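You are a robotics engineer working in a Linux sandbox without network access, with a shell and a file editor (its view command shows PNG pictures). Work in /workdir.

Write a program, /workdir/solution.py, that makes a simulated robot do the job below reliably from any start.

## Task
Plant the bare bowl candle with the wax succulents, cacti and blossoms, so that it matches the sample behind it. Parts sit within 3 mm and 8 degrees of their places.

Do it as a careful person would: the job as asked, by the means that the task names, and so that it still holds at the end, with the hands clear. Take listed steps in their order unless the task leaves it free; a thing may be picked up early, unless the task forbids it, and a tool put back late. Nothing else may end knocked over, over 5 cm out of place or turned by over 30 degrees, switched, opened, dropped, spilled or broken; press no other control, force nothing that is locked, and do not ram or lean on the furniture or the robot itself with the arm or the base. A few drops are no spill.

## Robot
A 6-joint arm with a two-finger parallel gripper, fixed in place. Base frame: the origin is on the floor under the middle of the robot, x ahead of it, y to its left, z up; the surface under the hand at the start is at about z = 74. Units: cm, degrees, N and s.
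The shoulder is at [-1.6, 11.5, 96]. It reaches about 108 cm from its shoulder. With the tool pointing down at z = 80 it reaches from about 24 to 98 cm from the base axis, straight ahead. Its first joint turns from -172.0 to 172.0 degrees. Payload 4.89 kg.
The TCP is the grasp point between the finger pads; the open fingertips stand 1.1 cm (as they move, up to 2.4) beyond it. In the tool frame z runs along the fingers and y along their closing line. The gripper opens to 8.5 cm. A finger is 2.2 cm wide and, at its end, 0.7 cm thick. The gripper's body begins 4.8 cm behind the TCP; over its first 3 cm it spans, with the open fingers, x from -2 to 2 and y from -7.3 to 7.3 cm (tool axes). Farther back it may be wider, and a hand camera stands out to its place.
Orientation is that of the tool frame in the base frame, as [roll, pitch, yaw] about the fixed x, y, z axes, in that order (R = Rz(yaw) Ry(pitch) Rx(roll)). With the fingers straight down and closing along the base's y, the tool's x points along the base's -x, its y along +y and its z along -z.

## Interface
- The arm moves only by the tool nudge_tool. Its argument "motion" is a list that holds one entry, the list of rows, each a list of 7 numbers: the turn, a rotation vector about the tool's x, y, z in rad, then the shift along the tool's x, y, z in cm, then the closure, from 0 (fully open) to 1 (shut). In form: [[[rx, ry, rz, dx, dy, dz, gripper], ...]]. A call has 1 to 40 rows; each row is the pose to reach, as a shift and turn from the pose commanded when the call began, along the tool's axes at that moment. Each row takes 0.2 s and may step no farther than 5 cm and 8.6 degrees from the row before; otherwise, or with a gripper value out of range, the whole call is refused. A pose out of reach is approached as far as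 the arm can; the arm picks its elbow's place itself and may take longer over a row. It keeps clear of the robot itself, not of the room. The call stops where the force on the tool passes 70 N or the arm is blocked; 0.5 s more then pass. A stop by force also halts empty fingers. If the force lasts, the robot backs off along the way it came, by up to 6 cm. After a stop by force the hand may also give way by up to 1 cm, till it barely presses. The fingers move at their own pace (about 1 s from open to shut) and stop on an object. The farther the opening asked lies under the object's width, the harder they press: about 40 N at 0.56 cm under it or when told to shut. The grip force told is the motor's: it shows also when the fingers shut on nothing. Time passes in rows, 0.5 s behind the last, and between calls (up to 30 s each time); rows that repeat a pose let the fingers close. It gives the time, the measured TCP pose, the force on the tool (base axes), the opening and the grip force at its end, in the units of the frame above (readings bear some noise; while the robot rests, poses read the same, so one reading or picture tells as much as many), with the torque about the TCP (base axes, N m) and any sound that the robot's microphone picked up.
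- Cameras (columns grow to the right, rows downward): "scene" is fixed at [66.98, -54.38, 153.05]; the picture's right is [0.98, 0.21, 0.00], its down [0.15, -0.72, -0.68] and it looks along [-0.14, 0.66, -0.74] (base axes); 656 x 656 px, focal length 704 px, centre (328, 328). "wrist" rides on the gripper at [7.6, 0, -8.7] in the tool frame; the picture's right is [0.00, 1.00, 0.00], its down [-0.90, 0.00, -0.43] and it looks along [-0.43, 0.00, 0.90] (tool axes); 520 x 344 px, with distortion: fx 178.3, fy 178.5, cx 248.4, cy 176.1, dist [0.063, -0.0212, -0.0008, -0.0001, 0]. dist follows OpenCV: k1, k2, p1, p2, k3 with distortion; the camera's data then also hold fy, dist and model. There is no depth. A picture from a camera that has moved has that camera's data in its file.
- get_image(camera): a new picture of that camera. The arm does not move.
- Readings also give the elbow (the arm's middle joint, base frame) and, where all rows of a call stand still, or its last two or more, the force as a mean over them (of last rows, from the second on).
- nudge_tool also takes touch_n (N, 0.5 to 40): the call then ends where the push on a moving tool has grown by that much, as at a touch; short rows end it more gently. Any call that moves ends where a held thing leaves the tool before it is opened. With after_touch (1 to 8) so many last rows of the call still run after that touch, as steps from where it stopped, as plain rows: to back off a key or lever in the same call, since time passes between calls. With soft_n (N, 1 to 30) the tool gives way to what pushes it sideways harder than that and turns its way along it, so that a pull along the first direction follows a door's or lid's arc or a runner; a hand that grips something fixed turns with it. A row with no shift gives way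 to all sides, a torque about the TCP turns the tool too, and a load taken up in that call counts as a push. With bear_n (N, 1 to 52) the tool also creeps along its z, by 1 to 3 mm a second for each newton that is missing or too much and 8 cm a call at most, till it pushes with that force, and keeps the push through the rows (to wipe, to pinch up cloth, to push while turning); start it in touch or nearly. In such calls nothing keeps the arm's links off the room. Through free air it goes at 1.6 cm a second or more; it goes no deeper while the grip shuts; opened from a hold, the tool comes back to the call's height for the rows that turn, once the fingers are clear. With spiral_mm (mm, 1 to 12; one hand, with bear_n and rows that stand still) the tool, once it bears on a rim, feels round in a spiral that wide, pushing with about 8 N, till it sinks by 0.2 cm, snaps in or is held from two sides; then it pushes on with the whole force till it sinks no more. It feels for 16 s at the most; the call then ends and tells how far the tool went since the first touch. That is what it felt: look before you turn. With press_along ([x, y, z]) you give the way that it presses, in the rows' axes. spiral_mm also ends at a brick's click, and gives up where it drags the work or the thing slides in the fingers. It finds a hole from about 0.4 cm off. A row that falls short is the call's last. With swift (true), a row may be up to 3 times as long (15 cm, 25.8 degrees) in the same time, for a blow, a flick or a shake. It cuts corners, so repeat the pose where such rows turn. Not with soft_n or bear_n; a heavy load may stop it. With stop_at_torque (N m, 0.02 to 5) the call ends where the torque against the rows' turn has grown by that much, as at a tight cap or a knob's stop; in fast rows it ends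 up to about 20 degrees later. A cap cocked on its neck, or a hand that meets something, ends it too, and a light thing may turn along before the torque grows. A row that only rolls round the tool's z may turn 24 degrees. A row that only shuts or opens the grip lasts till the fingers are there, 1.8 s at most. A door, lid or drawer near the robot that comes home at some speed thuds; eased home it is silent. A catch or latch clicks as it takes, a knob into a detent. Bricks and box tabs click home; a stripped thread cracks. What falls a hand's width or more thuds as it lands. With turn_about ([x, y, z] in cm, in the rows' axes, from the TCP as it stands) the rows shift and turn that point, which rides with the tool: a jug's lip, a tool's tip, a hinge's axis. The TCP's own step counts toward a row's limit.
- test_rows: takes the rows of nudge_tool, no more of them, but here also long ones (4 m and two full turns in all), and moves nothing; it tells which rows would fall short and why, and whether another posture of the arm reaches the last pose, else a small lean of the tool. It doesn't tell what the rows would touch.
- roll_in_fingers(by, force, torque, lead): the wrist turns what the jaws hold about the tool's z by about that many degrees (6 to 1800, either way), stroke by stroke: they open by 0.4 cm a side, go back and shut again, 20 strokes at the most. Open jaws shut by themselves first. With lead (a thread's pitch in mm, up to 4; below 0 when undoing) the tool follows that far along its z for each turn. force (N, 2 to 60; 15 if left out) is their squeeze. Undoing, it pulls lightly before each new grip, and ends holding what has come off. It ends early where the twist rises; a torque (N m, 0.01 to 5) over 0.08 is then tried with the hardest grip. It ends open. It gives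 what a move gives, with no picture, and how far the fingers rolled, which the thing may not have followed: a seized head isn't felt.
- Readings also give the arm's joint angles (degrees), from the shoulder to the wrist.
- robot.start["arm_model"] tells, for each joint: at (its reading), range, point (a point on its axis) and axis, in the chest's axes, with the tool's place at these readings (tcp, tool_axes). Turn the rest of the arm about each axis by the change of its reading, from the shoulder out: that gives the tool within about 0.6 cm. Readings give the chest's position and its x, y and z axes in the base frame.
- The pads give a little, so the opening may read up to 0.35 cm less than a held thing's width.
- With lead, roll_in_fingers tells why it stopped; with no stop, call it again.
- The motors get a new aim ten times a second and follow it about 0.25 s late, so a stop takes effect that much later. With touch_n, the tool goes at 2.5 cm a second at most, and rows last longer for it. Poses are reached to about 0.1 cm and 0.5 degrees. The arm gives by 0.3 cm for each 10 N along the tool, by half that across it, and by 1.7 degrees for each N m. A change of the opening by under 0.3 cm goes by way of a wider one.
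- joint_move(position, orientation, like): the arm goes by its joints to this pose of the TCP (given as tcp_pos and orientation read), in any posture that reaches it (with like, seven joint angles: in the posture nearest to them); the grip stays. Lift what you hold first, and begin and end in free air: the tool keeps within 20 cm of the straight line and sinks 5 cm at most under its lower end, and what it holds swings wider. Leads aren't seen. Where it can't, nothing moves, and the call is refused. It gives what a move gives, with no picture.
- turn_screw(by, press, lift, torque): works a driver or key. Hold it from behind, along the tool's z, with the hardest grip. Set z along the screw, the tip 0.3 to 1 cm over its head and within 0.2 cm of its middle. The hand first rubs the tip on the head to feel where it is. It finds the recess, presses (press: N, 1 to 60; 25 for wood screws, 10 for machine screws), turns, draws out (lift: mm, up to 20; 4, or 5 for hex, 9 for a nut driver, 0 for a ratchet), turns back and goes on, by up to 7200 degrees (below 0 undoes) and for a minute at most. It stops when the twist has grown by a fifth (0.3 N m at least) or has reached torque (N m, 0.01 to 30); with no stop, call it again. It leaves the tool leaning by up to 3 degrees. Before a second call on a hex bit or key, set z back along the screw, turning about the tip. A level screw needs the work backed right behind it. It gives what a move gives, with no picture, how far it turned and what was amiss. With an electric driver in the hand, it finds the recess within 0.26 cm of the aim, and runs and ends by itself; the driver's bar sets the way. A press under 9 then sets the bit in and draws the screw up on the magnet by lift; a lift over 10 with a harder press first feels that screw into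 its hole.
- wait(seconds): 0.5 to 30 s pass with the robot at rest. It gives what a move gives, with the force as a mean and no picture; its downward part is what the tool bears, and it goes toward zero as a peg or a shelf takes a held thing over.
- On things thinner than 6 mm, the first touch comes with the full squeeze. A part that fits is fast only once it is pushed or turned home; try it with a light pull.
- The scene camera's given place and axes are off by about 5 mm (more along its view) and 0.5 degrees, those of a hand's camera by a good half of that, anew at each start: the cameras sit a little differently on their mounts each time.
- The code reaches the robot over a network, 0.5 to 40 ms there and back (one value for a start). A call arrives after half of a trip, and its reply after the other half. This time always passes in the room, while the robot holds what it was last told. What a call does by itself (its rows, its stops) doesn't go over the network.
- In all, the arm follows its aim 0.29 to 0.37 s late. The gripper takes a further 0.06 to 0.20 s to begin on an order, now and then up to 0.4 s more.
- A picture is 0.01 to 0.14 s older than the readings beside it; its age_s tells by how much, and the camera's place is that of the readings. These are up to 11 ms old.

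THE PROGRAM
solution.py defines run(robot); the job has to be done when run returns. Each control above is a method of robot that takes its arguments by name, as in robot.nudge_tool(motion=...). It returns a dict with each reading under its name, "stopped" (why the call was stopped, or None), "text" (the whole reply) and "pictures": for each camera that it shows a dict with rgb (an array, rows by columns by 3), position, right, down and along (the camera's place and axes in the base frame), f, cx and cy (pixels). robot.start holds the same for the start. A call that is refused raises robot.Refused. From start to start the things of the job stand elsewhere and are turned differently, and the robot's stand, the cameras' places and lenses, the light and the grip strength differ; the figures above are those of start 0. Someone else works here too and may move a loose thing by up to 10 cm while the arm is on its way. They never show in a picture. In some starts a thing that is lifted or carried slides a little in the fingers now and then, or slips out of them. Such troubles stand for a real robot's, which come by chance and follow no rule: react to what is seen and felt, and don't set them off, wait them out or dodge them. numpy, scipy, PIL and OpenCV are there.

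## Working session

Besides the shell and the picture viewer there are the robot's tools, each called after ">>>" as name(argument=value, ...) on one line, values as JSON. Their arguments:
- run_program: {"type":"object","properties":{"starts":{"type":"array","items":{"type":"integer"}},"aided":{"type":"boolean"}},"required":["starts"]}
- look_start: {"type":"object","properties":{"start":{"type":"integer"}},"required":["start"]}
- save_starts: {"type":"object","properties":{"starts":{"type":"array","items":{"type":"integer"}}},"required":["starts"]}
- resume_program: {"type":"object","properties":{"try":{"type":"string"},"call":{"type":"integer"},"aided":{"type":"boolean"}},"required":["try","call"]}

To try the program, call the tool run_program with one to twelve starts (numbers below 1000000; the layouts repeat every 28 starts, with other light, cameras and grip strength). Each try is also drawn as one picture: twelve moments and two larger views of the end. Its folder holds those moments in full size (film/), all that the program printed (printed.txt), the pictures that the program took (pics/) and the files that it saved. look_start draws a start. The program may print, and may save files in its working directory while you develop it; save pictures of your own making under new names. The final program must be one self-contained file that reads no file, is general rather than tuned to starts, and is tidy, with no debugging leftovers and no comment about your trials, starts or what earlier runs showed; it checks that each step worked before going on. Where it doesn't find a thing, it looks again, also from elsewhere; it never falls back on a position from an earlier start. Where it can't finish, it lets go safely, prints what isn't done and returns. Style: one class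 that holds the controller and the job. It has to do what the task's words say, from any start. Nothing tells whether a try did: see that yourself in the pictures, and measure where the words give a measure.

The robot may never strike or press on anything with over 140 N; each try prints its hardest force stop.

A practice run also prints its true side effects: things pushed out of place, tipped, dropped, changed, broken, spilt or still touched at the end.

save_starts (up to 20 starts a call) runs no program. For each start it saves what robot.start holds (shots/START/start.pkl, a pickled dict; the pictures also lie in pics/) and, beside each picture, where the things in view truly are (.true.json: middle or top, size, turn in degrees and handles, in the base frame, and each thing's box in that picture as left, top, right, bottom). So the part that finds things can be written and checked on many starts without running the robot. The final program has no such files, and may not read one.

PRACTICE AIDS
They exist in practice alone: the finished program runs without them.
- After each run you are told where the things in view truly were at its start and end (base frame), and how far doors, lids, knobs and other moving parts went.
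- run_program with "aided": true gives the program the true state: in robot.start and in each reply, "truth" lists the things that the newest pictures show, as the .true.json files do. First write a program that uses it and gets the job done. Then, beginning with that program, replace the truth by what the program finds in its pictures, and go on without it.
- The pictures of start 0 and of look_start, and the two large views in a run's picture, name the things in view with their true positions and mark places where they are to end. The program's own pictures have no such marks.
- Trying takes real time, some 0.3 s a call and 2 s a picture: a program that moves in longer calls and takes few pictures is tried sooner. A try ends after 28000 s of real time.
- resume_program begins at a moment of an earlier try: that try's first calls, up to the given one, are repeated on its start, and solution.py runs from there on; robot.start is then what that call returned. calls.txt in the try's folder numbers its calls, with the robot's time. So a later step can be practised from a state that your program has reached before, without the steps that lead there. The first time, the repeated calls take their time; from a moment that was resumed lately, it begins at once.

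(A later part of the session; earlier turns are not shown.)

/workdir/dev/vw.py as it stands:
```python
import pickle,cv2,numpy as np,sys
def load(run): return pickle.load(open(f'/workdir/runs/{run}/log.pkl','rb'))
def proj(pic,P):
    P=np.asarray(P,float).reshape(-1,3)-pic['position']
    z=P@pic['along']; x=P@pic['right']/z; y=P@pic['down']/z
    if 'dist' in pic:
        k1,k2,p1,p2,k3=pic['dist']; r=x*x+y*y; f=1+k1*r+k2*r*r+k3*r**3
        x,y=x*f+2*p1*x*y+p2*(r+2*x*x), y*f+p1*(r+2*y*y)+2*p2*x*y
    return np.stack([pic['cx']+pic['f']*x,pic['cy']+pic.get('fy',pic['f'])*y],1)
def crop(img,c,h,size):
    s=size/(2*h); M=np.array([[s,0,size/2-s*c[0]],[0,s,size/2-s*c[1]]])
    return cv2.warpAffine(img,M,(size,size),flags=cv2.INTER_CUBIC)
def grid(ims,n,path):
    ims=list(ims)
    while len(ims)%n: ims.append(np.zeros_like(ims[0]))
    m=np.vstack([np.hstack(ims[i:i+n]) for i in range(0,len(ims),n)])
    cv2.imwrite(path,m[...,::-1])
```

```bash
cd /workdir && cat src/55_pose.py src/60_room.py; cat dev/logrun.py; cat dev/rl.py
```

```text
    # ------------------------------------------------------------------ poses of parts

    def floor(self, points, kind):
        """The height at which the kit would bear a part of this kind under the points."""
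        kit = self.to_kit(points)[..., :2]
        on_board = np.all((kit > [BOARD_X[0], BOARD_Y[0]]) & (kit < [BOARD_X[1], BOARD_Y[1]]), axis=-1)
        z = np.where(np.linalg.norm(kit, axis=-1) < BOWL_RADIUS, 0.0, np.where(on_board, BOARD_TOP, TABLE_TOP))
        if kind.stem:
            seats = [(HOLDERS, HOLDER_TOP - STEM), (self.to_kit(self.holes())[:, :2], -STEM)]
        else:
            seats = [(POSTS, POST_TOP)] + [([self.to_kit(p.base)[:2]], p.kind.top)
                                           for p in self.parts if p.done and p.kind.wick]
        for places, level in seats:
            z = np.where(np.linalg.norm(kit[..., None, :] - places, axis=-1).min(-1) < 0.65, level, z)
        return z + self.origin[2]

    @staticmethod
    def shape(kind):
        """The whole profile of a part, with its stem and wick."""
        return np.vstack([(STEM_RADIUS, -kind.stem), kind.profile, (0.1, kind.top + kind.wick)])

    def hover(self, kind, bases, axes):
        """How far parts in these poses would float above the floor."""
        shape = self.shape(kind)
        down = self.unit(axes * axes[:, 2:] - UP)
        points = bases[:, None] + shape[:, :1] * down[:, None] + shape[:, 1:] * axes[:, None]
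        return (points[..., 2] - self.floor(points, kind)).min(1)

    def pin_evidence(self, view, kind, bases, axes):
        """How well a pale stem and wick show where these poses would put them."""
        if view.paleness is None:
            self.labels(view)
            chroma = view.tint / (view.tint.sum(2, keepdims=True) + 0.02)
            strangeness = np.linalg.norm(chroma - WAX_COLOUR / WAX_COLOUR.sum(), axis=2)
            view.paleness = (0.05 * np.log(view.tint.mean(2) + 0.05) - np.minimum(strangeness, 0.2)).astype(np.float32)
        pins = [(-h, 0.6, 1.0) for h in (0.6, 0.85, 1.1) if kind.stem]
        pins += [(kind.top + h, 0.4, 0.5) for h in (0.5, 1.0, 1.5) if kind.wick]
        evidence = np.zeros(len(axes))
        for height, flank, weight in pins:
            points = bases + height * axes
            sight = self.unit(view.place - points)
            hidden = np.arctan2(kind.profile[:, 0], np.abs(kind.profile[:, 1] - height)).max()
            seen = -np.sign(height) * (sight * axes).sum(1) < np.cos(hidden + 0.1)
            side = flank * self.unit(np.cross(sight, axes))
            pale = self.sample_image(view.paleness, self.project(view, np.array([points, points + side, points - side])))
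            ridge = pale[0] - pale[1:].max(0)
            evidence += weight * seen * (np.tanh(ridge / 0.04) - 0.25)
        return evidence

    def fit_pose(self, part, views, middle, upright=False):
        """Fit a part near a point to its outlines, its pins and the floor; None if too little shows."""
        kind = part.kind
        views = sorted(views, key=lambda view: np.linalg.norm(view.place - middle))
        outlines = [(view, self.outline(view, part.colour, middle, part.reach)) for view in views]
        outlines = [(view, normals) for view, normals in outlines if len(normals) >= 8][:5]
        sights = np.array([self.unit(view.place - middle) for view, _ in outlines])
        if len(outlines) < 2 or (sights @ sights.T).min() > 0.97:
            return None
        normals = np.vstack([n for _, n in outlines])
        offsets = np.concatenate([n @ (view.place - middle) for view, n in outlines])
        design = np.c_[normals, np.ones(len(normals))]
        products = (design[:, :, None] * design[:, None]).reshape(-1, 16)

        def best_of(axes):
            slopes = np.degrees(np.arcsin(np.clip(axes @ normals.T, -1, 1)))
            wanted = offsets - np.interp(slopes, np.arange(-90, 91, 15), part.outline)
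            weights = np.ones_like(wanted)
            for _ in range(5):
                x = np.linalg.solve((weights @ products).reshape(-1, 4, 4) + np.diag([1e-3, 1e-3, 1e-3, 5.0]),
                                    ((weights * wanted) @ design)[..., None])[..., 0]
                misses = (x @ design.T - wanted) / 0.15
                weights = 1 / (1 + misses ** 2)
            bases = middle + x[:, :3]
            hover = self.hover(kind, bases, axes)
            misfit = np.log1p(misses ** 2).mean(1) + (x[:, 3] / 0.4) ** 2
            cost = 24 * len(outlines) * misfit + 5 * np.log1p((hover / np.where(hover > 0, 0.35, 0.25)) ** 2)
            cost -= 2 * sum(self.pin_evidence(view, kind, bases, axes) for view, _ in outlines)
            i = cost.argmin()
            return Record(base=bases[i], axis=axes[i], misfit=misfit[i], hover=hover[i], cost=cost[i],
                          planes=len(normals))

        if upright or part.outline[6] < 1:
            return best_of(UP[None])
        count = np.arange(900)
        pose = best_of(self.direction(137.508 * count, np.degrees(np.arccos(1 - count / 449.5))))
        pose = best_of(self.unit(pose.axis + 0.025 * (np.indices((7, 7, 7)).reshape(3, -1).T - 3)))
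        standing = best_of(UP[None])
        return standing if standing.cost < pose.cost + 5 or self.tilt_of(pose.axis) < 14 else pose

    @staticmethod
    def middle_of(part):
        return part.base + part.axis * part.kind.top / 2

    def sightings(self, part, views):
        """Points where patches of the part's colour and size meet in two views or more, best first."""
        seen = [(view, blob) for view in views for blob in self.blobs(view, part.colour)]
        if len(seen) < 2:
            return []
        places, rays = np.array([view.place for view, _ in seen]), np.array([blob.ray for _, blob in seen])
        sizes = np.sqrt([blob.extent / np.pi for _, blob in seen])
        across = np.eye(3) - rays[:, :, None] * rays[:, None]
        i, j = np.nonzero(np.triu((rays @ rays.T < 0.985) & np.any(places[:, None] != places, axis=2)))
        pulls = across @ places[..., None]
        points = np.linalg.solve(across[i] + across[j], pulls[i] + pulls[j])[..., 0]
        offsets = points[:, None] - places
        misses = np.linalg.norm(np.cross(offsets, rays), axis=2)
        radii = (offsets * rays).sum(2) * sizes
        agree = (misses < 0.4 * part.reach) & (radii > 0.5 * part.outline[6]) & (radii < 0.75 * part.reach)
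        votes = (agree * (1 - misses / part.reach)).sum(1) * (agree.sum(1) >= 2)
        kit, heights = self.to_kit(points), points[:, 2] - self.floor(points, part.kind)
        votes *= (heights > -0.5) & (heights < 4.5 + part.kind.top / 2) \
            & np.all((kit[:, :2] > [TABLE_X[0], TABLE_Y[0]]) & (kit[:, :2] < [TABLE_X[1], TABLE_Y[1]]), axis=1) \
            & (np.linalg.norm((points - self.sample.middle)[:, :2], axis=1) > BOWL_RADIUS + 0.3)
        found = []
        for k in np.argsort(-votes)[:np.count_nonzero(votes)]:
            if all(np.linalg.norm(points[k] - other) > 2.5 for other in found):
                found.append(points[k])
        return found[:5]

    def locate(self, part, views, points):
        """Take the pose that fits best near one of the points; False if none fits."""
        rivals = [self.solid(other.base, other.axis, other.kind.profile) for other in self.parts
                  if other.colour == part.colour and other.base is not None and other.reach > part.reach]
        poses = []
        for point in points:
            for _ in range(3):
                pose = self.fit_pose(part, views, point)
                if pose is None:
                    break
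                point, before = pose.base + pose.axis * part.kind.top / 2, point
                if np.linalg.norm(point - before) < 0.3:
                    break
            if pose and pose.misfit < 0.95 and -0.8 < pose.hover < 3 \
                    and all(self.distance(rival, point) > 0 for rival in rivals):
                poses.append(pose)
        if poses:
            best = min(poses, key=lambda pose: pose.misfit + 0.15 * abs(pose.hover) + 8 / pose.planes)
            standing = best.axis[2] == 1 and abs(best.hover) < 0.45
            part.base, part.axis = best.base - standing * best.hover * UP, best.axis
        return bool(poses)

    # ------------------------------------------------------------------ the sample

    def share(self, views, points, labels):
        """How much of what the views show at points has one of the labels; the mean over the last axis."""
        shown, hits = 1e-6, 0.0
        for view in views:
            pixels = self.project(view, points)
            shown = shown + self.sample_image((self.labels(view) != DARK).astype(np.float32), pixels).sum(-1)
            hits = hits + self.sample_image(np.isin(self.labels(view), labels).astype(np.float32), pixels).sum(-1)
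        return hits / shown

    def read_sample(self, views):
        """Find the sample, which part stands in which hole, and which cactus carries which blossom."""
        number = list(COLOURS).index
        ring = self.direction(np.arange(0, 360, 60))
        places = np.mgrid[16:42:0.7, -26:26:0.7, SAMPLE_WAX:SAMPLE_WAX + 0.5].reshape(3, -1).T
        best = (0.0,)
        for twist in range(-20, 21, 4):
            holes = self.to_world(places[:, None] + self.hole_pattern(np.zeros(3), twist))
            cover = self.share(views, holes[:, :, None] + 1.1 * (ring + UP), range(CLAY)).mean(1)
            best = max(best, (cover.max(), twist, holes[cover.argmax()]), key=lambda found: found[0])
        if best[0] < 0.75:
            return False
        _, twist, holes = best
        stemmed = [part for part in self.parts if part.kind.stem]
        scores = np.array([self.share(views, holes[:, None] + 0.7 * ring + UP * p.kind.top * np.linspace(0.3, 0.8, 6)[:, None],
                                      [number(p.colour)]) for p in stemmed])
        chosen = linear_sum_assignment(-scores)
        if scores[chosen].min() < 0.3:
            return False
        pattern, found = [], []
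        for part, hole in zip(stemmed, chosen[1]):
            part.hole = hole
            pose = self.fit_pose(part, views, holes[hole] + UP * part.kind.top / 2, upright=True)
            pattern.append(hole)
            found.append(pose.base if pose and pose.misfit < 0.95 else holes[hole])
        fit = least_squares(lambda x: (self.hole_pattern(np.r_[x[:2], 0], x[2])[pattern] - found)[:, :2].ravel(),
                            np.r_[holes[8, :2], self.bearing(self.axes[:, 0]) + twist], loss="cauchy", f_scale=0.2)
        self.sample = Record(middle=np.r_[fit.x[:2], holes[8, 2]], heading=fit.x[2])
        holes = self.hole_pattern(self.sample.middle, self.sample.heading)
        cacti = [part for part in stemmed if part.kind.wick]
        tops = np.array([holes[cactus.hole] + UP * cactus.kind.top for cactus in cacti])[:, None]
        hubs = self.share(views, tops + 0.25 * ring + 0.75 * UP, [number("yellow")])
        blossoms = [part for part in self.parts if part.kind is BLOSSOM]
        scores = np.array([(hubs + 0.1) * self.share(views, tops + 0.95 * ring + 0.45 * UP,
                                                     [-1 if b.colour == "yellow" else number(b.colour)])
                           for b in blossoms])
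        chosen = linear_sum_assignment(-scores)
        for blossom, cactus in zip(blossoms, chosen[1]):
            blossom.carrier = cacti[cactus]
        return scores[chosen].min() > 0.1

    # ------------------------------------------------------------------ what is in the way

    @staticmethod
    def solid(base, axis, profile):
        """A convex body of revolution, bounded by cones that touch its profile."""
        profile = np.asarray(profile, float)
        height = (profile[:, 1].min() + profile[:, 1].max()) / 2
        return Record(base=base, axis=axis, bounds=(profile @ CONES).max(0), middle=base + height * axis,
                      size=np.linalg.norm(profile - [0, height], axis=1).max())

    @staticmethod
    def distance(solid, points):
        offsets = points - solid.base
        heights = offsets @ solid.axis
        radii = np.sqrt(np.maximum((offsets ** 2).sum(-1) - heights ** 2, 0))
        return (np.stack([radii, heights], -1) @ CONES - solid.bounds).max(-1)

    @staticmethod
    def box_distance(points, low, high):
        outside = np.maximum(np.subtract(low, points), points - high)
        return np.linalg.norm(np.maximum(outside, 0), axis=-1) + np.minimum(outside.max(-1), 0)

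    def part_solids(self, without):
        """The parts whose places are known; stems and wicks are thickened."""
        solids = []
        for part in self.parts:
            if part is not without and part.base is not None:
                pin = [(0.35, -part.kind.stem), (0.35, part.kind.top + part.kind.wick)]
                solids += [self.solid(part.base, part.axis, profile) for profile in (part.kind.profile, pin)]
        return solids

    def room_at(self, points, without=None):
        """How far points are from the table, the kit, the sample and the parts; 8 at the most."""
        kit = self.to_kit(points)
        radii = np.linalg.norm((points - self.origin - self.bowl_shift)[:, :2], axis=1)
        gaps = [kit[:, 2] - TABLE_TOP, TABLE_X[1] - 2 - kit[:, 0], TABLE_Y[1] - np.abs(kit[:, 1]),
                self.box_distance(kit, (BOARD_X[0], BOARD_Y[0], -9), (BOARD_X[1], BOARD_Y[1], BOARD_TOP)),
                self.box_distance(np.c_[radii, kit[:, 2]], (-BOWL_RADIUS, -9), (BOWL_RADIUS, 0)),
                self.box_distance(np.c_[radii, kit[:, 2]], (WAX_RADIUS + 0.15, -9), (BOWL_RADIUS, BOWL_TOP - 0.1))]
        solids = self.part_solids(without)
        for places, radius, top in ((HOLDERS, HOLDER_RADIUS, HOLDER_TOP), (POSTS, POST_RADIUS, POST_TOP)):
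            solids += [self.solid(self.to_world([*place, top]), UP, [(radius, BOARD_TOP - top), (radius, 0)])
                       for place in places]
        if self.sample:
            solids.append(self.solid(self.sample.middle, UP, [(10.1, -4.3), (10.1, 1), (8.3, 4.8), (1.5, 8)]))
            square = (points - self.sample.middle) @ self.frame(self.sample.heading, 0) * [1, 1, -1]
            gaps.append(self.box_distance(square, (-PLINTH_HALF, -PLINTH_HALF, -20),
                                          (PLINTH_HALF, PLINTH_HALF, PLINTH_TOP - SAMPLE_WAX)))
        gaps = np.minimum(np.min(gaps, axis=0), 8.0)
        for solid in solids:
            near = np.flatnonzero(np.linalg.norm(points - solid.middle, axis=1) - solid.size < gaps)
            gaps[near] = np.minimum(gaps[near], self.distance(solid, points[near]))
        return gaps

    @staticmethod
    def fingertip(opening):
        """How far the fingertips stand beyond the TCP."""
        return np.interp(opening, (0, 2, 3.6, 5, 7, 8.5), (2.4, 2.38, 2.27, 2.07, 1.6, 1.1))

    def hand(self, opening):
        """Balls (x, y, z, radius) in the tool's axes that stand for the hand."""
        inner, tip = opening / 2, self.fingertip(max(opening - 2 * FINGER_ROOM, 0))
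        side = [(x, y, tip - back, 0.0) for x in (-1.1, 0, 1.1) for y in (inner, inner + 0.75)
                for back in (0, 0.9, 1.9, 3.0)]
        side += [(x, inner + y, tip - back, 1.05) for x in (-0.5, 0.5) for y, back in ((1.0, 4.7), (2.2, 5.0))]
        side += [(0, 0.45 * inner + 3.4, -6.2, 2.1), (0, 1.9, -6.8, 2.1), (-4.3, 0.8, -9.7, 1.8), (-4.3, 0.8, -11.5, 1.8)]
        body = [(8.1, 0, -9.8, 2.1), (5.5, 0, -11, 1.8), (0, 0, -11, 4.0), (0, 0, -15, 4.2), (0, 0, -19, 4.8)]
        return np.vstack([side, np.multiply(side, [1, -1, 1, 1]), body])

    def clearance(self, tcps, turns, balls, without=None, lifts=(0.0,)):
        """For each pose the least gap round the balls and the wrist, also when lifted; -9 if out of reach."""
        gaps = np.full(len(tcps), 8.0)
        for lift in lifts:
            some = np.flatnonzero(gaps > -0.8)
            places = tcps[some] + lift * UP
            arm = self.posture(places, turns[some])
            points = np.concatenate([places[:, None] + balls[:, :3] @ turns[some].transpose(0, 2, 1), arm.links], 1)
            room = self.room_at(points.reshape(-1, 3), without).reshape(points.shape[:2])
            least = (room - np.r_[balls[:, 3], 6.5, 6.5, 6.5] + np.where(room < 8, 0, 8)).min(1)
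            gaps[some] = np.where(arm.fine, np.minimum(gaps[some], least), -9.0)
        return gaps

    def travel(self, tcp, turn, rest=2):
        """Rise, cross over as low as is safe, and sink to a pose; False if the arm was stopped."""
        balls = np.vstack([self.hand(self.opening), self.hand(self.width)])
        part = self.held.part if self.held else None
        if part:
            heights = np.linspace(0, part.kind.top, 4)[:, None]
            balls = np.vstack([balls, np.c_[self.held.base + heights * self.held.axis, np.full(4, 1.9)]])
        start, goal = (self.aim, self.aim_turn), (tcp, turn)
        routes = []
        for rise in (0, 2.5, 5, 8, 12, 17, 24):
            for straighten in (False, True):
                level = max(self.aim[2], tcp[2]) + rise
                turns = [self.aim_turn, turn]
                if straighten:
                    turns[1:1] = [self.frame(self.homeward(p), 0) for p in (self.aim, tcp)]
                places = [self.aim] * (len(turns) // 2) + [tcp] * (len(turns) // 2)
                stops = [(self.within_reach(np.r_[p[:2], level], t), t) for p, t in zip(places, turns)]
                way = stops[:1] + [pose for pair in zip(stops, stops[1:]) for pose in self.leg(*pair, 1.5)]
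                gap = self.clearance(*map(np.array, zip(*way)), balls, part).min()
                routes.append((min(gap, 1.8) - 0.01 * rise - 0.2 * straighten, [start] + stops + [goal]))
            if max(score for score, _ in routes) > 1.79 - 0.01 * rise:
                break
        score, stops = max(routes, key=lambda route: route[0])
        if score < -0.5:
            raise Halt("there is no clear way for the hand")
        poses = []
        for a, b in zip(stops, stops[1:]):
            if np.abs(a[0] - b[0]).max() > 0.05 or np.abs(a[1] - b[1]).max() > 0.005:
                poses += self.leg(a, b, 3.2 if part else 4.5) + [b]
        return self.follow(poses + [goal] * rest)


import pickle, time, traceback
class Spy:
    """Passes calls on, keeps the truth and logs stops."""
    def __init__(self, robot):
        self.r = robot; self.start = robot.start; self.Refused = robot.Refused; self.truth = {}; self.n = 0; self.t = 0; self.f = open('log.txt', 'w'); self.trace = []
    def log(self, *a):
        print('%4d %5.0f' % (self.n, self.t), *a, file=self.f, flush=True)
    def __getattr__(self, name):
        def call(**kw):
            r = getattr(self.r, name)(**kw); self.n += 1; self.t = r.get('time', self.t)
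            for t in r.get('truth', []): self.truth[t['name'].replace(' wax', '')] = t
            if r.get('stopped') and not ('as much as was asked' in r['stopped'] or 'it sank' in r['stopped']): self.log('   stopped:', r['stopped'][:200])
            if 'spiral_mm' in kw or 'sound' in r['text'].lower() or 'heard' in r['text'].lower(): self.log('   text:', ' | '.join(l for l in r['text'].split('\n') if not l.startswith(('time', 'tcp', 'orient', 'contact', 'ft_', 'grip', 'joint', 'elbow', 'chest', 'mean')))[:130])
            if 'tcp_pos' in r: self.trace.append(dict(n=self.n, t=self.t, tcp=r['tcp_pos'], ori=r['orientation'], w=r['grip_width'], g=r['gripper_force'], f=r['contact_force'], stopped=r['stopped'], truth=dict(self.truth), kw={k: v for k, v in kw.items() if k != 'motion'}))
            return r
        return call

def r2(v): return np.round(v, 2).tolist()
class Dev(Planter):
    views = []
    def L(self, *a): self.robot.log(*a)
    def err(self, p):
        t = self.robot.truth.get(p.name)
        if not t or p.base is None: return ''
        return 'err %s true tilt %s' % (r2(p.base + p.axis * (t['size'][2] / 2 - p.kind.stem) - t['centre']), t['tilt'])
    def inhand(self):
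        if not self.held: return ''
        p = self.held.part; t = self.robot.truth.get(p.name)
        if not t: return 'w %.2f' % self.width
        return 'w %.2f inhand %s tilt %s' % (self.width, r2((np.array(t['centre']) - self.tcp) @ self.turn - self.held.base - self.held.axis * (t['size'][2] / 2 - p.kind.stem)), t['tilt'])
    def look(self, camera='wrist'):
        v = super().look(camera); v.n = self.robot.n
        self.views.append({k: x for k, x in vars(v).items() if k != 'blobs'} | dict(held=self.held and dict(name=self.held.part.name, base=self.held.base, axis=self.held.axis), truth=dict(self.robot.truth)))
        return v
    def search(self, parts, views=()):
        self.L('SEARCH', [p.name for p in parts] if len(parts) < 11 else 'all'); super().search(parts, views)
        for p in parts:
            if p.base is None: self.L('  NOT FOUND', p.name)
    def observe(self, point, wanted):
        ok = super().observe(point, wanted)
        for p in wanted:
          if len(wanted) < 2 or p.name not in ok or not self.in_place(p): self.L('seen' if p.name in ok else 'UNSEEN', p.name, p.base is not None and r2(self.to_kit(p.base)), 'tilt %.0f' % self.tilt_of(p.axis), self.err(p))
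        return ok
    def misfit(self, part, view):
        m = super().misfit(part, view); (m > .9) and self.L('  misfit %.2f' % m); return m
    def hole_near(self, view, point):
        m = super().hole_near(view, point); self.L('  hole', None if m is None else r2(m - point), self.inhand()); return m
    def pick(self, part, hold):
        ok = super().pick(part, hold); self.L('  pick' if ok else '  PICK FAILED', 'lean', hold.lean, 'gap %.2f skew %.0f' % (hold.gap, hold.skew), self.inhand()); return ok
    def put(self, part, plan):
        ok = super().put(part, plan); self.L('  put' if ok else '  PUT FAILED', plan.place, 'lean %.0f gap %.2f' % (self.attitude(plan.turn)[1], plan.gap), 'tilt %.0f' % self.tilt_of(part.axis), self.err(part)); return ok
    def lower(self, tcp, *a):
        h = super().lower(tcp, *a)
        if h > .3: self.L('    touch at %.2f' % h, a, 'xy', r2((self.tcp - tcp)[:2]), self.inhand())
        return h

def run(robot):
    spy = Spy(robot); s = Dev(spy)
    try:
        s.work()
    except Exception:
        spy.log(traceback.format_exc()); print(traceback.format_exc()[-300:])
    print('undone', [p.name for p in s.parts if not p.done], 'moves', sum(p.moves for p in s.parts), 't', round(spy.t))
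    pickle.dump(dict(views=s.views, trace=spy.trace, truth=spy.truth, origin=s.origin, axes=s.axes, fix=s.camera_fix, gains=s.gains, sample=s.sample and vars(s.sample)), open('log.pkl', 'wb'))
import sys,pickle; sys.path.insert(0,'/workdir/dev')
from core import *
from vw import crop,grid
class R: pass
def load(run):
    k=int(run.split('start')[1]); r=R(); r.start=pickle.load(open(f'/workdir/shots/{k%28}/start.pkl','rb')); s=Planter(r)
    d=pickle.load(open(f'/workdir/runs/{run}/log.pkl','rb'))
    s.origin,s.axes,s.camera_fix,s.gains=d['origin'],d['axes'],d['fix'],d['gains']; s.sample=d['sample'] and Record(**d['sample'])
    V=[Record(**v,blobs={}) for v in d['views']]
    for v in V:
        v.labels=v.paleness=None
        if v.on_hand: s.fix_view(v,s.camera_fix)
    return s,V,d
def part(s,n): return [p for p in s.parts if p.name.startswith(n)][0]
def near(V,n0,n1): return [v for v in V if n0<=v.n<=n1]
def zoom(s,v,c,half=6,size=300): return crop(v.rgb,s.project(v,c),178*half/max((c-v.place)@v.axes[:,2],5),size)
```

>>> run_program(starts=[0,3,14,20,23,26,12,16], aided=true)

```text
start 0: the program ran to its end; ended at 737 s after 446 calls; force stops 0; side effects: none; picture: runs/011_start0/film.png
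truly, at the start (base frame, cm): green wax succulent middle [63.3, -13.0, 77.1], turned -90.0 degrees; purple wax succulent middle [63.3, 21.0, 77.0], turned -90.0 degrees; teal wax succulent middle [63.3, -22.0, 77.0], turned -90.0 degrees; pink wax ball cactus middle [47.2, 4.9, 77.0], turned -30.0 degrees; yellow wax succulent middle [55.3, 21.0, 77.0], turned -90.0 degrees; orange wax ball cactus middle [43.5, -20.6, 75.6], turned -35.0 degrees; red wax succulent middle [67.0, 24.5, 76.7], turned -22.0 degrees; blue wax succulent middle [53.1, -11.1, 76.2], turned 13.0 degrees; green wax column cactus middle [79.6, 28.9, 78.6], turned -75.0 degrees; pink wax blossom middle [71.3, 21.0, 76.7], turned -90.0 degrees; white wax blossom middle [55.3, -22.0, 76.7], turned -90.0 degrees
truly, at the end (base frame, cm): green wax succulent middle [56.6, 1.4, 79.8], turned -59.0 degrees; purple wax succulent middle [60.2, -2.1, 79.7], turned -55.0 degrees; teal wax succulent middle [65.2, -2.2, 79.7], turned -89.0 degrees; pink wax ball cactus middle [68.8, 1.4, 81.0], turned -76.0 degrees; yellow wax succulent middle [68.8, 6.4, 79.7], turned -89.0 degrees; orange wax ball cactus middle [65.2, 10.0, 81.0], turned -120.0 degrees; red wax succulent middle [60.2, 10.0, 79.8], turned -122.0 degrees; blue wax succulent middle [56.6, 6.4, 79.8], turned 65.0 degrees; green wax column cactus middle [62.8, 3.9, 82.6], turned -102.0 degrees; pink wax blossom middle [62.7, 3.8, 85.9], turned -133.0 degrees; white wax blossom middle [68.8, 1.3, 82.7], turned -56.0 degrees; bare bowl candle middle [62.7, 3.9, 77.3], turned -90.0 degrees; bowl candle board middle [62.3, 4.0, 75.4], turned -90.0 degrees; sample bowl candle middle [88.3, 11.8, 81.7], turned -93.0 degrees
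undone [] moves 21 t 737

start 3: the program ran to its end; ended at 761 s after 456 calls; force stops 0; side effects: none; picture: runs/011_start3/film.png
truly, at the start (base frame, cm): green wax succulent middle [75.2, 21.5, 77.1], turned -45.0 degrees; purple wax succulent middle [51.1, 45.5, 77.0], turned -45.0 degrees; teal wax succulent middle [83.8, 21.5, 76.6], turned 113.0 degrees; pink wax ball cactus middle [35.3, 42.5, 77.9], turned -24.0 degrees; yellow wax succulent middle [46.3, 42.5, 76.2], turned -9.0 degrees; orange wax ball cactus middle [81.1, 2.8, 77.0], turned -167.0 degrees; red wax succulent middle [52.1, 50.6, 76.7], turned -84.0 degrees; blue wax succulent middle [72.1, 19.7, 76.8], turned 21.0 degrees; green wax column cactus middle [38.1, 49.5, 76.4], turned -109.0 degrees; pink wax blossom middle [56.8, 51.1, 76.7], turned -45.0 degrees; white wax blossom middle [75.9, 9.4, 76.7], turned -45.0 degrees
truly, at the end (base frame, cm): green wax succulent middle [60.3, 26.9, 79.8], turned -31.0 degrees; purple wax succulent middle [65.3, 26.9, 79.7], turned -105.0 degrees; teal wax succulent middle [68.9, 30.6, 79.7], turned 53.0 degrees; pink wax ball cactus middle [68.9, 35.6, 81.0], turned -24.0 degrees; yellow wax succulent middle [65.2, 39.2, 79.7], turned -28.0 degrees; orange wax ball cactus middle [60.2, 39.1, 81.0], turned 164.0 degrees; red wax succulent middle [56.6, 35.5, 79.8], turned 136.0 degrees; blue wax succulent middle [56.7, 30.4, 79.8], turned 150.0 degrees; green wax column cactus middle [62.8, 33.0, 82.6], turned -102.0 degrees; pink wax blossom middle [62.9, 33.0, 85.9], turned -69.0 degrees; white wax blossom middle [68.9, 35.5, 82.7], turned -48.0 degrees; bare bowl candle middle [62.7, 33.0, 77.3], turned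 -44.0 degrees; bowl candle board middle [62.5, 32.7, 75.4], turned -45.0 degrees; sample bowl candle middle [82.2, 50.7, 81.7], turned -47.0 degrees
undone [] moves 19 t 761

start 14: the program ran to its end; ended at 609 s after 384 calls; force stops 0; side effects: none; picture: runs/011_start14/film.png
truly, at the start (base frame, cm): green wax succulent middle [68.3, -28.0, 77.1], turned -90.0 degrees; purple wax succulent middle [68.3, 6.0, 77.0], turned -90.0 degrees; teal wax succulent middle [68.3, -37.0, 77.0], turned -90.0 degrees; pink wax ball cactus middle [85.8, 16.5, 77.0], turned -140.0 degrees; yellow wax succulent middle [60.3, 6.0, 77.0], turned -90.0 degrees; orange wax ball cactus middle [81.0, -28.6, 77.0], turned 3.0 degrees; red wax succulent middle [74.6, 11.1, 76.7], turned 31.0 degrees; blue wax succulent middle [65.8, -22.5, 76.7], turned -55.0 degrees; green wax column cactus middle [64.9, 19.7, 76.4], turned -58.0 degrees; pink wax blossom middle [76.3, 6.0, 76.7], turned -90.0 degrees; white wax blossom middle [60.3, -37.0, 76.7], turned -90.0 degrees; bare bowl candle middle [67.8, -11.0, 77.3], turned -90.0 degrees; bowl candle board middle [67.3, -11.0, 75.4], turned -90.0 degrees
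truly, at the end (base frame, cm): green wax succulent middle [61.7, -13.5, 79.8], turned -60.0 degrees; purple wax succulent middle [65.3, -17.1, 79.7], turned -30.0 degrees; teal wax succulent middle [70.3, -17.1, 79.7], turned -90.0 degrees; pink wax ball cactus middle [74.0, -13.6, 81.0], turned 176.0 degrees; yellow wax succulent middle [73.9, -8.5, 79.7], turned -75.0 degrees; orange wax ball cactus middle [70.4, -4.9, 81.0], turned 79.0 degrees; red wax succulent middle [65.3, -4.9, 79.8], turned -73.0 degrees; blue wax succulent middle [61.8, -8.5, 79.8], turned 106.0 degrees; green wax column cactus middle [67.9, -11.0, 82.6], turned -156.0 degrees; pink wax blossom middle [67.9, -11.0, 85.9], turned -112.0 degrees; white wax blossom middle [74.0, -13.6, 82.7], turned -84.0 degrees; bare bowl candle middle [67.8, -11.0, 77.3], turned -90.0 degrees; bowl candle board middle [67.3, -11.0, 75.4], turned -90.0 degrees; sample bowl candle middle [94.3, -9.2, 81.7], turned -88.0 degrees
undone [] moves 16 t 609

start 20: the program ran to its end; ended at 712 s after 427 calls; force stops 0; side effects: none; picture: runs/011_start20/film.png
truly, at the start (base frame, cm): green wax succulent middle [71.3, 2.8, 76.8], turned -99.0 degrees; purple wax succulent middle [68.3, 31.0, 77.0], turned -90.0 degrees; teal wax succulent middle [68.3, -12.0, 77.0], turned -90.0 degrees; pink wax ball cactus middle [84.5, 41.3, 77.0], turned 63.0 degrees; yellow wax succulent middle [60.3, 31.0, 77.0], turned -90.0 degrees; orange wax ball cactus middle [61.0, -21.3, 77.0], turned 159.0 degrees; red wax succulent middle [74.9, 33.7, 76.9], turned 7.0 degrees; blue wax succulent middle [60.3, -3.0, 77.1], turned -90.0 degrees; green wax column cactus middle [52.6, 37.3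, 78.6], turned -14.0 degrees; pink wax blossom middle [76.3, 30.9, 76.7], turned -91.0 degrees; white wax blossom middle [60.3, -12.0, 76.7], turned -90.0 degrees
truly, at the end (base frame, cm): green wax succulent middle [61.7, 11.5, 79.8], turned 45.0 degrees; purple wax succulent middle [65.3, 8.0, 79.7], turned -60.0 degrees; teal wax succulent middle [70.3, 7.9, 79.7], turned -120.0 degrees; pink wax ball cactus middle [73.9, 11.4, 81.0], turned 0.0 degrees; yellow wax succulent middle [73.9, 16.5, 79.7], turned -120.0 degrees; orange wax ball cactus middle [70.3, 20.2, 81.0], turned -120.0 degrees; red wax succulent middle [65.3, 20.1, 79.8], turned 168.0 degrees; blue wax succulent middle [61.7, 16.6, 79.8], turned -120.0 degrees; green wax column cactus middle [67.8, 14.0, 82.6], turned -44.0 degrees; pink wax blossom middle [67.7, 14.1, 85.9], turned -75.0 degrees; white wax blossom middle [73.9, 11.4, 82.7], turned -61.0 degrees; bare bowl candle middle [67.8, 14.0, 77.3], turned -90.0 degrees; bowl candle board middle [67.3, 14.0, 75.4], turned -90.0 degrees; sample bowl candle middle [94.6, 3.7, 81.7], turned -91.0 degrees
undone [] moves 19 t 712

start 23: the program ran to its end; ended at 548 s after 351 calls; force stops 0; side effects: none; picture: runs/011_start23/film.png
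truly, at the start (base frame, cm): green wax succulent middle [49.7, -54.0, 77.1], turned -135.0 degrees; purple wax succulent middle [75.8, -28.0, 76.2], turned 150.0 degrees; teal wax succulent middle [43.3, -60.3, 77.0], turned -135.0 degrees; pink wax ball cactus middle [92.6, -26.9, 77.9], turned 112.0 degrees; yellow wax succulent middle [71.4, -23.5, 76.2], turned -18.0 degrees; orange wax ball cactus middle [61.8, -63.8, 77.0], turned -156.0 degrees; red wax succulent middle [85.8, -29.2, 77.1], turned -135.0 degrees; blue wax succulent middle [44.1, -48.3, 77.1], turned -135.0 degrees; green wax column cactus middle [69.4, -17.4, 76.4], turned -142.0 degrees; pink wax blossom middle [79.4, -35.6, 76.7], turned -135.0 degrees; white wax blossom middle [37.7, -54.7, 76.7], turned -135.0 degrees; bare bowl candle middle [61.4, -41.6, 77.3], turned -135.0 degrees; bowl candle board middle [61.0, -41.2, 75.4], turned -135.0 degrees
truly, at the end (base frame, cm): green wax succulent middle [55.2, -39.1, 79.8], turned -104.0 degrees; purple wax succulent middle [55.3, -44.2, 79.7], turned 92.0 degrees; teal wax succulent middle [58.8, -47.7, 79.7], turned -165.0 degrees; pink wax ball cactus middle [63.9, -47.7, 81.0], turned 51.0 degrees; yellow wax succulent middle [67.5, -44.1, 79.7], turned -90.0 degrees; orange wax ball cactus middle [67.5, -39.0, 81.0], turned -52.0 degrees; red wax succulent middle [63.9, -35.5, 79.8], turned 150.0 degrees; blue wax succulent middle [58.8, -35.5, 79.8], turned -135.0 degrees; green wax column cactus middle [61.4, -41.6, 82.6], turned 165.0 degrees; pink wax blossom middle [61.4, -41.5, 85.9], turned -165.0 degrees; white wax blossom middle [63.9, -47.8, 82.7], turned -119.0 degrees; bare bowl candle middle [61.4, -41.6,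 77.3], turned -135.0 degrees; bowl candle board middle [61.0, -41.2, 75.4], turned -135.0 degrees; sample bowl candle middle [81.7, -58.9, 81.7], turned -135.0 degrees
undone [] moves 14 t 548

start 26: the program ran to its end; ended at 813 s after 493 calls; force stops 0; side effects: none; picture: runs/011_start26/film.png
truly, at the start (base frame, cm): green wax succulent middle [63.3, -8.0, 77.1], turned -90.0 degrees; purple wax succulent middle [65.7, 27.9, 76.2], turned 123.0 degrees; teal wax succulent middle [63.3, -17.0, 77.0], turned -90.0 degrees; pink wax ball cactus middle [83.7, 29.5, 75.9], turned -128.0 degrees; yellow wax succulent middle [55.3, 26.0, 77.0], turned -90.0 degrees; orange wax ball cactus middle [60.0, -24.1, 77.9], turned 11.0 degrees; red wax succulent middle [78.2, 34.5, 75.8], turned -153.0 degrees; blue wax succulent middle [55.3, -8.0, 77.1], turned -90.0 degrees; green wax column cactus middle [62.9, 37.7, 76.4], turned 98.0 degrees; pink wax blossom middle [71.3, 26.0, 76.7], turned -90.0 degrees; white wax blossom middle [55.3, -17.0, 76.7], turned -90.0 degrees; bare bowl candle middle [62.8, 9.0, 77.3], turned -90.0 degrees; bowl candle board middle [62.3, 9.0, 75.4], turned -90.0 degrees; sample bowl candle middle [89.0, 7.1, 81.7], turned -90.0 degrees
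truly, at the end (base frame, cm): green wax succulent middle [56.7, 6.5, 79.8], turned -59.0 degrees; purple wax succulent middle [60.3, 2.9, 79.7], turned 129.0 degrees; teal wax succulent middle [65.3, 2.9, 79.7], turned -105.0 degrees; pink wax ball cactus middle [68.9, 6.4, 81.0], turned -119.0 degrees; yellow wax succulent middle [69.0, 11.5, 79.7], turned -107.0 degrees; orange wax ball cactus middle [65.4, 15.1, 81.0], turned 87.0 degrees; red wax succulent middle [60.3, 15.1, 79.8], turned 15.0 degrees; blue wax succulent middle [56.7, 11.5, 79.8], turned -113.0 degrees; green wax column cactus middle [62.8, 8.9, 82.6], turned 120.0 degrees; pink wax blossom middle [62.8, 8.9, 85.9], turned -104.0 degrees; white wax blossom middle [68.9, 6.3, 82.7], turned -72.0 degrees; bare bowl candle middle [62.8, 9.0, 77.3], turned -90.0 degrees; bowl candle board middle [62.3, 9.0, 75.4], turned -90.0 degrees; sample bowl candle middle [89.0, 7.1, 81.7], turned -90.0 degrees
undone [] moves 22 t 813

start 12: the program ran to its end; ended at 548 s after 352 calls; force stops 0; side effects: none; picture: runs/011_start12/film.png
truly, at the start (base frame, cm): green wax succulent middle [63.3, -8.0, 77.1], turned -90.0 degrees; purple wax succulent middle [63.3, 26.0, 77.0], turned -90.0 degrees; teal wax succulent middle [63.3, -17.0, 77.0], turned -90.0 degrees; pink wax ball cactus middle [64.6, 42.2, 76.4], turned 62.0 degrees; yellow wax succulent middle [57.6, 27.6, 76.2], turned 111.0 degrees; orange wax ball cactus middle [72.7, -18.7, 77.9], turned 72.0 degrees; red wax succulent middle [71.3, 35.0, 77.1], turned -90.0 degrees; blue wax succulent middle [55.3, -8.0, 77.1], turned -90.0 degrees; green wax column cactus middle [46.0, 23.6, 78.6], turned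 118.0 degrees; pink wax blossom middle [71.3, 26.0, 76.7], turned -90.0 degrees; white wax blossom middle [55.3, -17.0, 76.7], turned -90.0 degrees; bare bowl candle middle [62.8, 9.0, 77.3], turned -90.0 degrees; bowl candle board middle [62.3, 9.0, 75.4], turned -90.0 degrees
truly, at the end (base frame, cm): green wax succulent middle [56.7, 6.5, 79.8], turned -88.0 degrees; purple wax succulent middle [60.3, 2.9, 79.7], turned -30.0 degrees; teal wax succulent middle [65.4, 2.9, 79.7], turned -135.0 degrees; pink wax ball cactus middle [68.9, 6.5, 81.0], turned -147.0 degrees; yellow wax succulent middle [68.9, 11.6, 79.7], turned 74.0 degrees; orange wax ball cactus middle [65.3, 15.1, 81.0], turned -166.0 degrees; red wax succulent middle [60.3, 15.1, 79.8], turned -120.0 degrees; blue wax succulent middle [56.7, 11.5, 79.8], turned -90.0 degrees; green wax column cactus middle [62.8, 9.0, 82.6], turned 103.0 degrees; pink wax blossom middle [62.9, 9.0, 85.9], turned -73.0 degrees; white wax blossom middle [68.9, 6.4, 82.7], turned -110.0 degrees; bare bowl candle middle [62.8, 9.0, 77.3], turned -90.0 degrees; bowl candle board middle [62.3, 9.0, 75.4], turned -90.0 degrees; sample bowl candle middle [88.8, 12.8, 81.7], turned -91.0 degrees
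undone [] moves 14 t 548

start 16: the program ran to its end; ended at 499 s after 320 calls; force stops 0; side effects: none; picture: runs/011_start16/film.png
truly, at the start (base frame, cm): green wax succulent middle [73.3, -43.0, 77.1], turned -90.0 degrees; purple wax succulent middle [70.8, -9.9, 76.2], turned 140.0 degrees; teal wax succulent middle [73.3, -52.0, 77.0], turned -90.0 degrees; pink wax ball cactus middle [68.7, 7.0, 77.9], turned -26.0 degrees; yellow wax succulent middle [65.3, -9.0, 77.0], turned -90.0 degrees; orange wax ball cactus middle [83.8, -47.7, 77.9], turned 121.0 degrees; red wax succulent middle [81.3, 0.0, 77.1], turned -90.0 degrees; blue wax succulent middle [65.3, -43.0, 77.1], turned -90.0 degrees; green wax column cactus middle [57.3, -23.4, 78.6], turned 60.0 degrees; pink wax blossom middle [81.3, -9.0, 76.7], turned -90.0 degrees; white wax blossom middle [65.3, -52.0, 76.7], turned -90.0 degrees
truly, at the end (base frame, cm): green wax succulent middle [66.8, -28.5, 79.8], turned -60.0 degrees; purple wax succulent middle [70.3, -32.1, 79.7], turned 31.0 degrees; teal wax succulent middle [75.3, -32.1, 79.7], turned -90.0 degrees; pink wax ball cactus middle [78.9, -28.6, 81.0], turned -70.0 degrees; yellow wax succulent middle [79.0, -23.5, 79.7], turned -60.0 degrees; orange wax ball cactus middle [75.3, -19.9, 81.0], turned -171.0 degrees; red wax succulent middle [70.4, -19.9, 79.8], turned -104.0 degrees; blue wax succulent middle [66.7, -23.5, 79.8], turned -90.0 degrees; green wax column cactus middle [72.8, -26.0, 82.6], turned 72.0 degrees; pink wax blossom middle [72.9, -26.1, 85.9], turned -108.0 degrees; white wax blossom middle [78.9, -28.7, 82.7], turned -83.0 degrees; bare bowl candle middle [72.8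, -26.0, 77.3], turned -90.0 degrees; bowl candle board middle [72.3, -26.0, 75.4], turned -90.0 degrees; sample bowl candle middle [98.6, -25.6, 81.7], turned -94.0 degrees
undone [] moves 13 t 499
```

View /workdir/runs/011_start3/film.png

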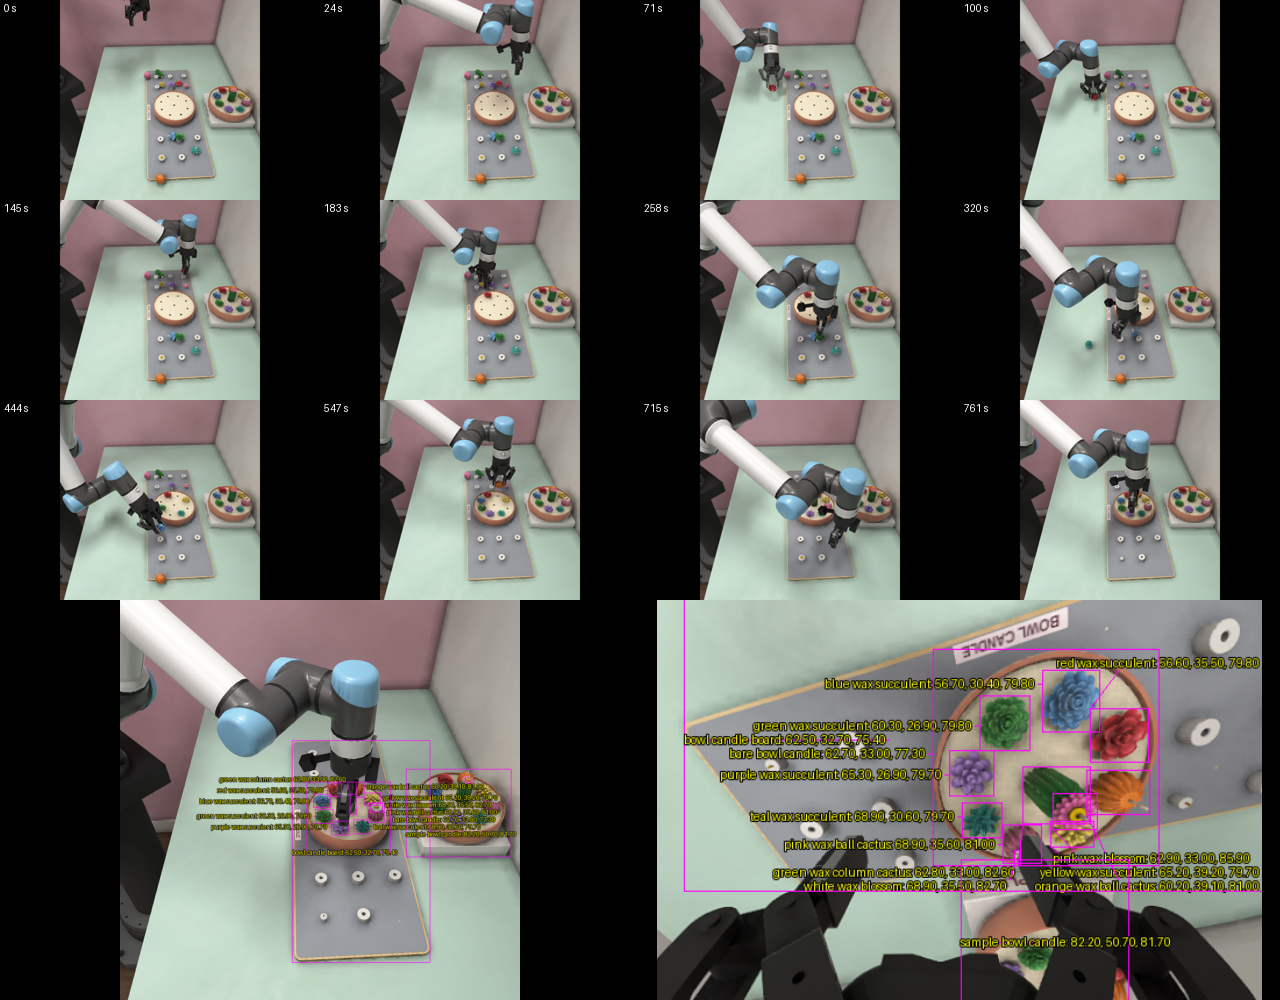

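```bash
cd /workdir && cp solution.py dev/good_011.py && cp -r src dev/src_011; for d in runs/011_*; do echo "== $d"; grep -E "FAILED|UNSEEN|SEARCH \[|NOT FOUND|misfit|stopped|text:" $d/log.txt | cut -c1-170; done
```

```text
== runs/011_start0
  42    63   PICK FAILED lean 45.0 gap 0.26 skew 1 
  54    86   PICK FAILED lean 45.0 gap 0.27 skew 1 
  66   109   PICK FAILED lean 45.0 gap 0.25 skew 1 
  78   132   PICK FAILED lean 45.0 gap 0.27 skew 1 
 158   278    text: the tool went since the first touch: [-0.16, -0.01, 0.02] | stopped in row 3: it sank and bears again, or is held from two sides; 
 374   633   misfit 1.38
== runs/011_start12
 286   451   misfit 1.07
== runs/011_start14
  71   111    text: the tool went since the first touch: [-0.05, 0.01, -1.05] | stopped in row 3: it sank and bears again, or is held from two sides; 
 132   200   misfit 1.11
 244   396    text: the tool went since the first touch: [-0.03, 0.04, -1.14] | stopped in row 3: it sank and bears again, or is held from two sides; 
 312   506   misfit 1.43
== runs/011_start16
  71   109    text: the tool went since the first touch: [-0.06, 0.0, -1.06] | stopped in row 3: it sank and bears again, or is held from two sides; t
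 157   246    text: the tool went since the first touch: [0.0, 0.0, -1.22] | stopped in row 3: it sank and bears again, or is held from two sides; the
 200   321    text: the tool went since the first touch: [-0.11, -0.05, -0.02] | stopped in row 3: it sank and bears again, or is held from two sides;
 248   394   misfit 1.36
== runs/011_start20
 140   238   misfit 0.92
 159   275   misfit 1.86
 159   275   PICK FAILED lean 18.0 gap 0.53 skew 0 
 167   288   misfit 2.87
 173   299   PICK FAILED lean -45.0 gap 0.16 skew 0 
== runs/011_start23
 285   451   misfit 1.22
== runs/011_start26
 272   445    stopped: stopped in row 3: the held thing left the tool; the commanded pose is now the measured one
 275   449   PICK FAILED lean -45.0 gap 0.55 skew 0 
 283   461   misfit 1.36
 283   461   PICK FAILED lean 18.0 gap 0.67 skew 0 
 291   473   misfit 2.24
 302   501    text: the tool went since the first touch: [-0.01, 0.07, -0.74] | stopped in row 3: it sank and bears again, or is held from two sides; 
 305   506   PUT FAILED holder lean 41 gap 0.43 tilt 0 err [-0.74, -0.18, 0.22] true tilt 144
 427   715   misfit 1.07
== runs/011_start3
  68   122    text: the tool went since the first touch: [0.14, -0.01, -1.13] | stopped in row 3: it sank and bears again, or is held from two sides; 
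  90   164    text: the tool went since the first touch: [-0.04, -0.14, -0.1] | stopped in row 3: it sank and bears again, or is held from two sides; 
 134   243    text: the tool went since the first touch: [-0.18, 0.11, -0.22] | stopped in row 3: it sank and bears again, or is held from two sides; 
 301   520    text: the tool went since the first touch: [-0.14, 0.02, -1.06] | stopped in row 3: it sank and bears again, or is held from two sides; 
 390   665   misfit 1.11
```

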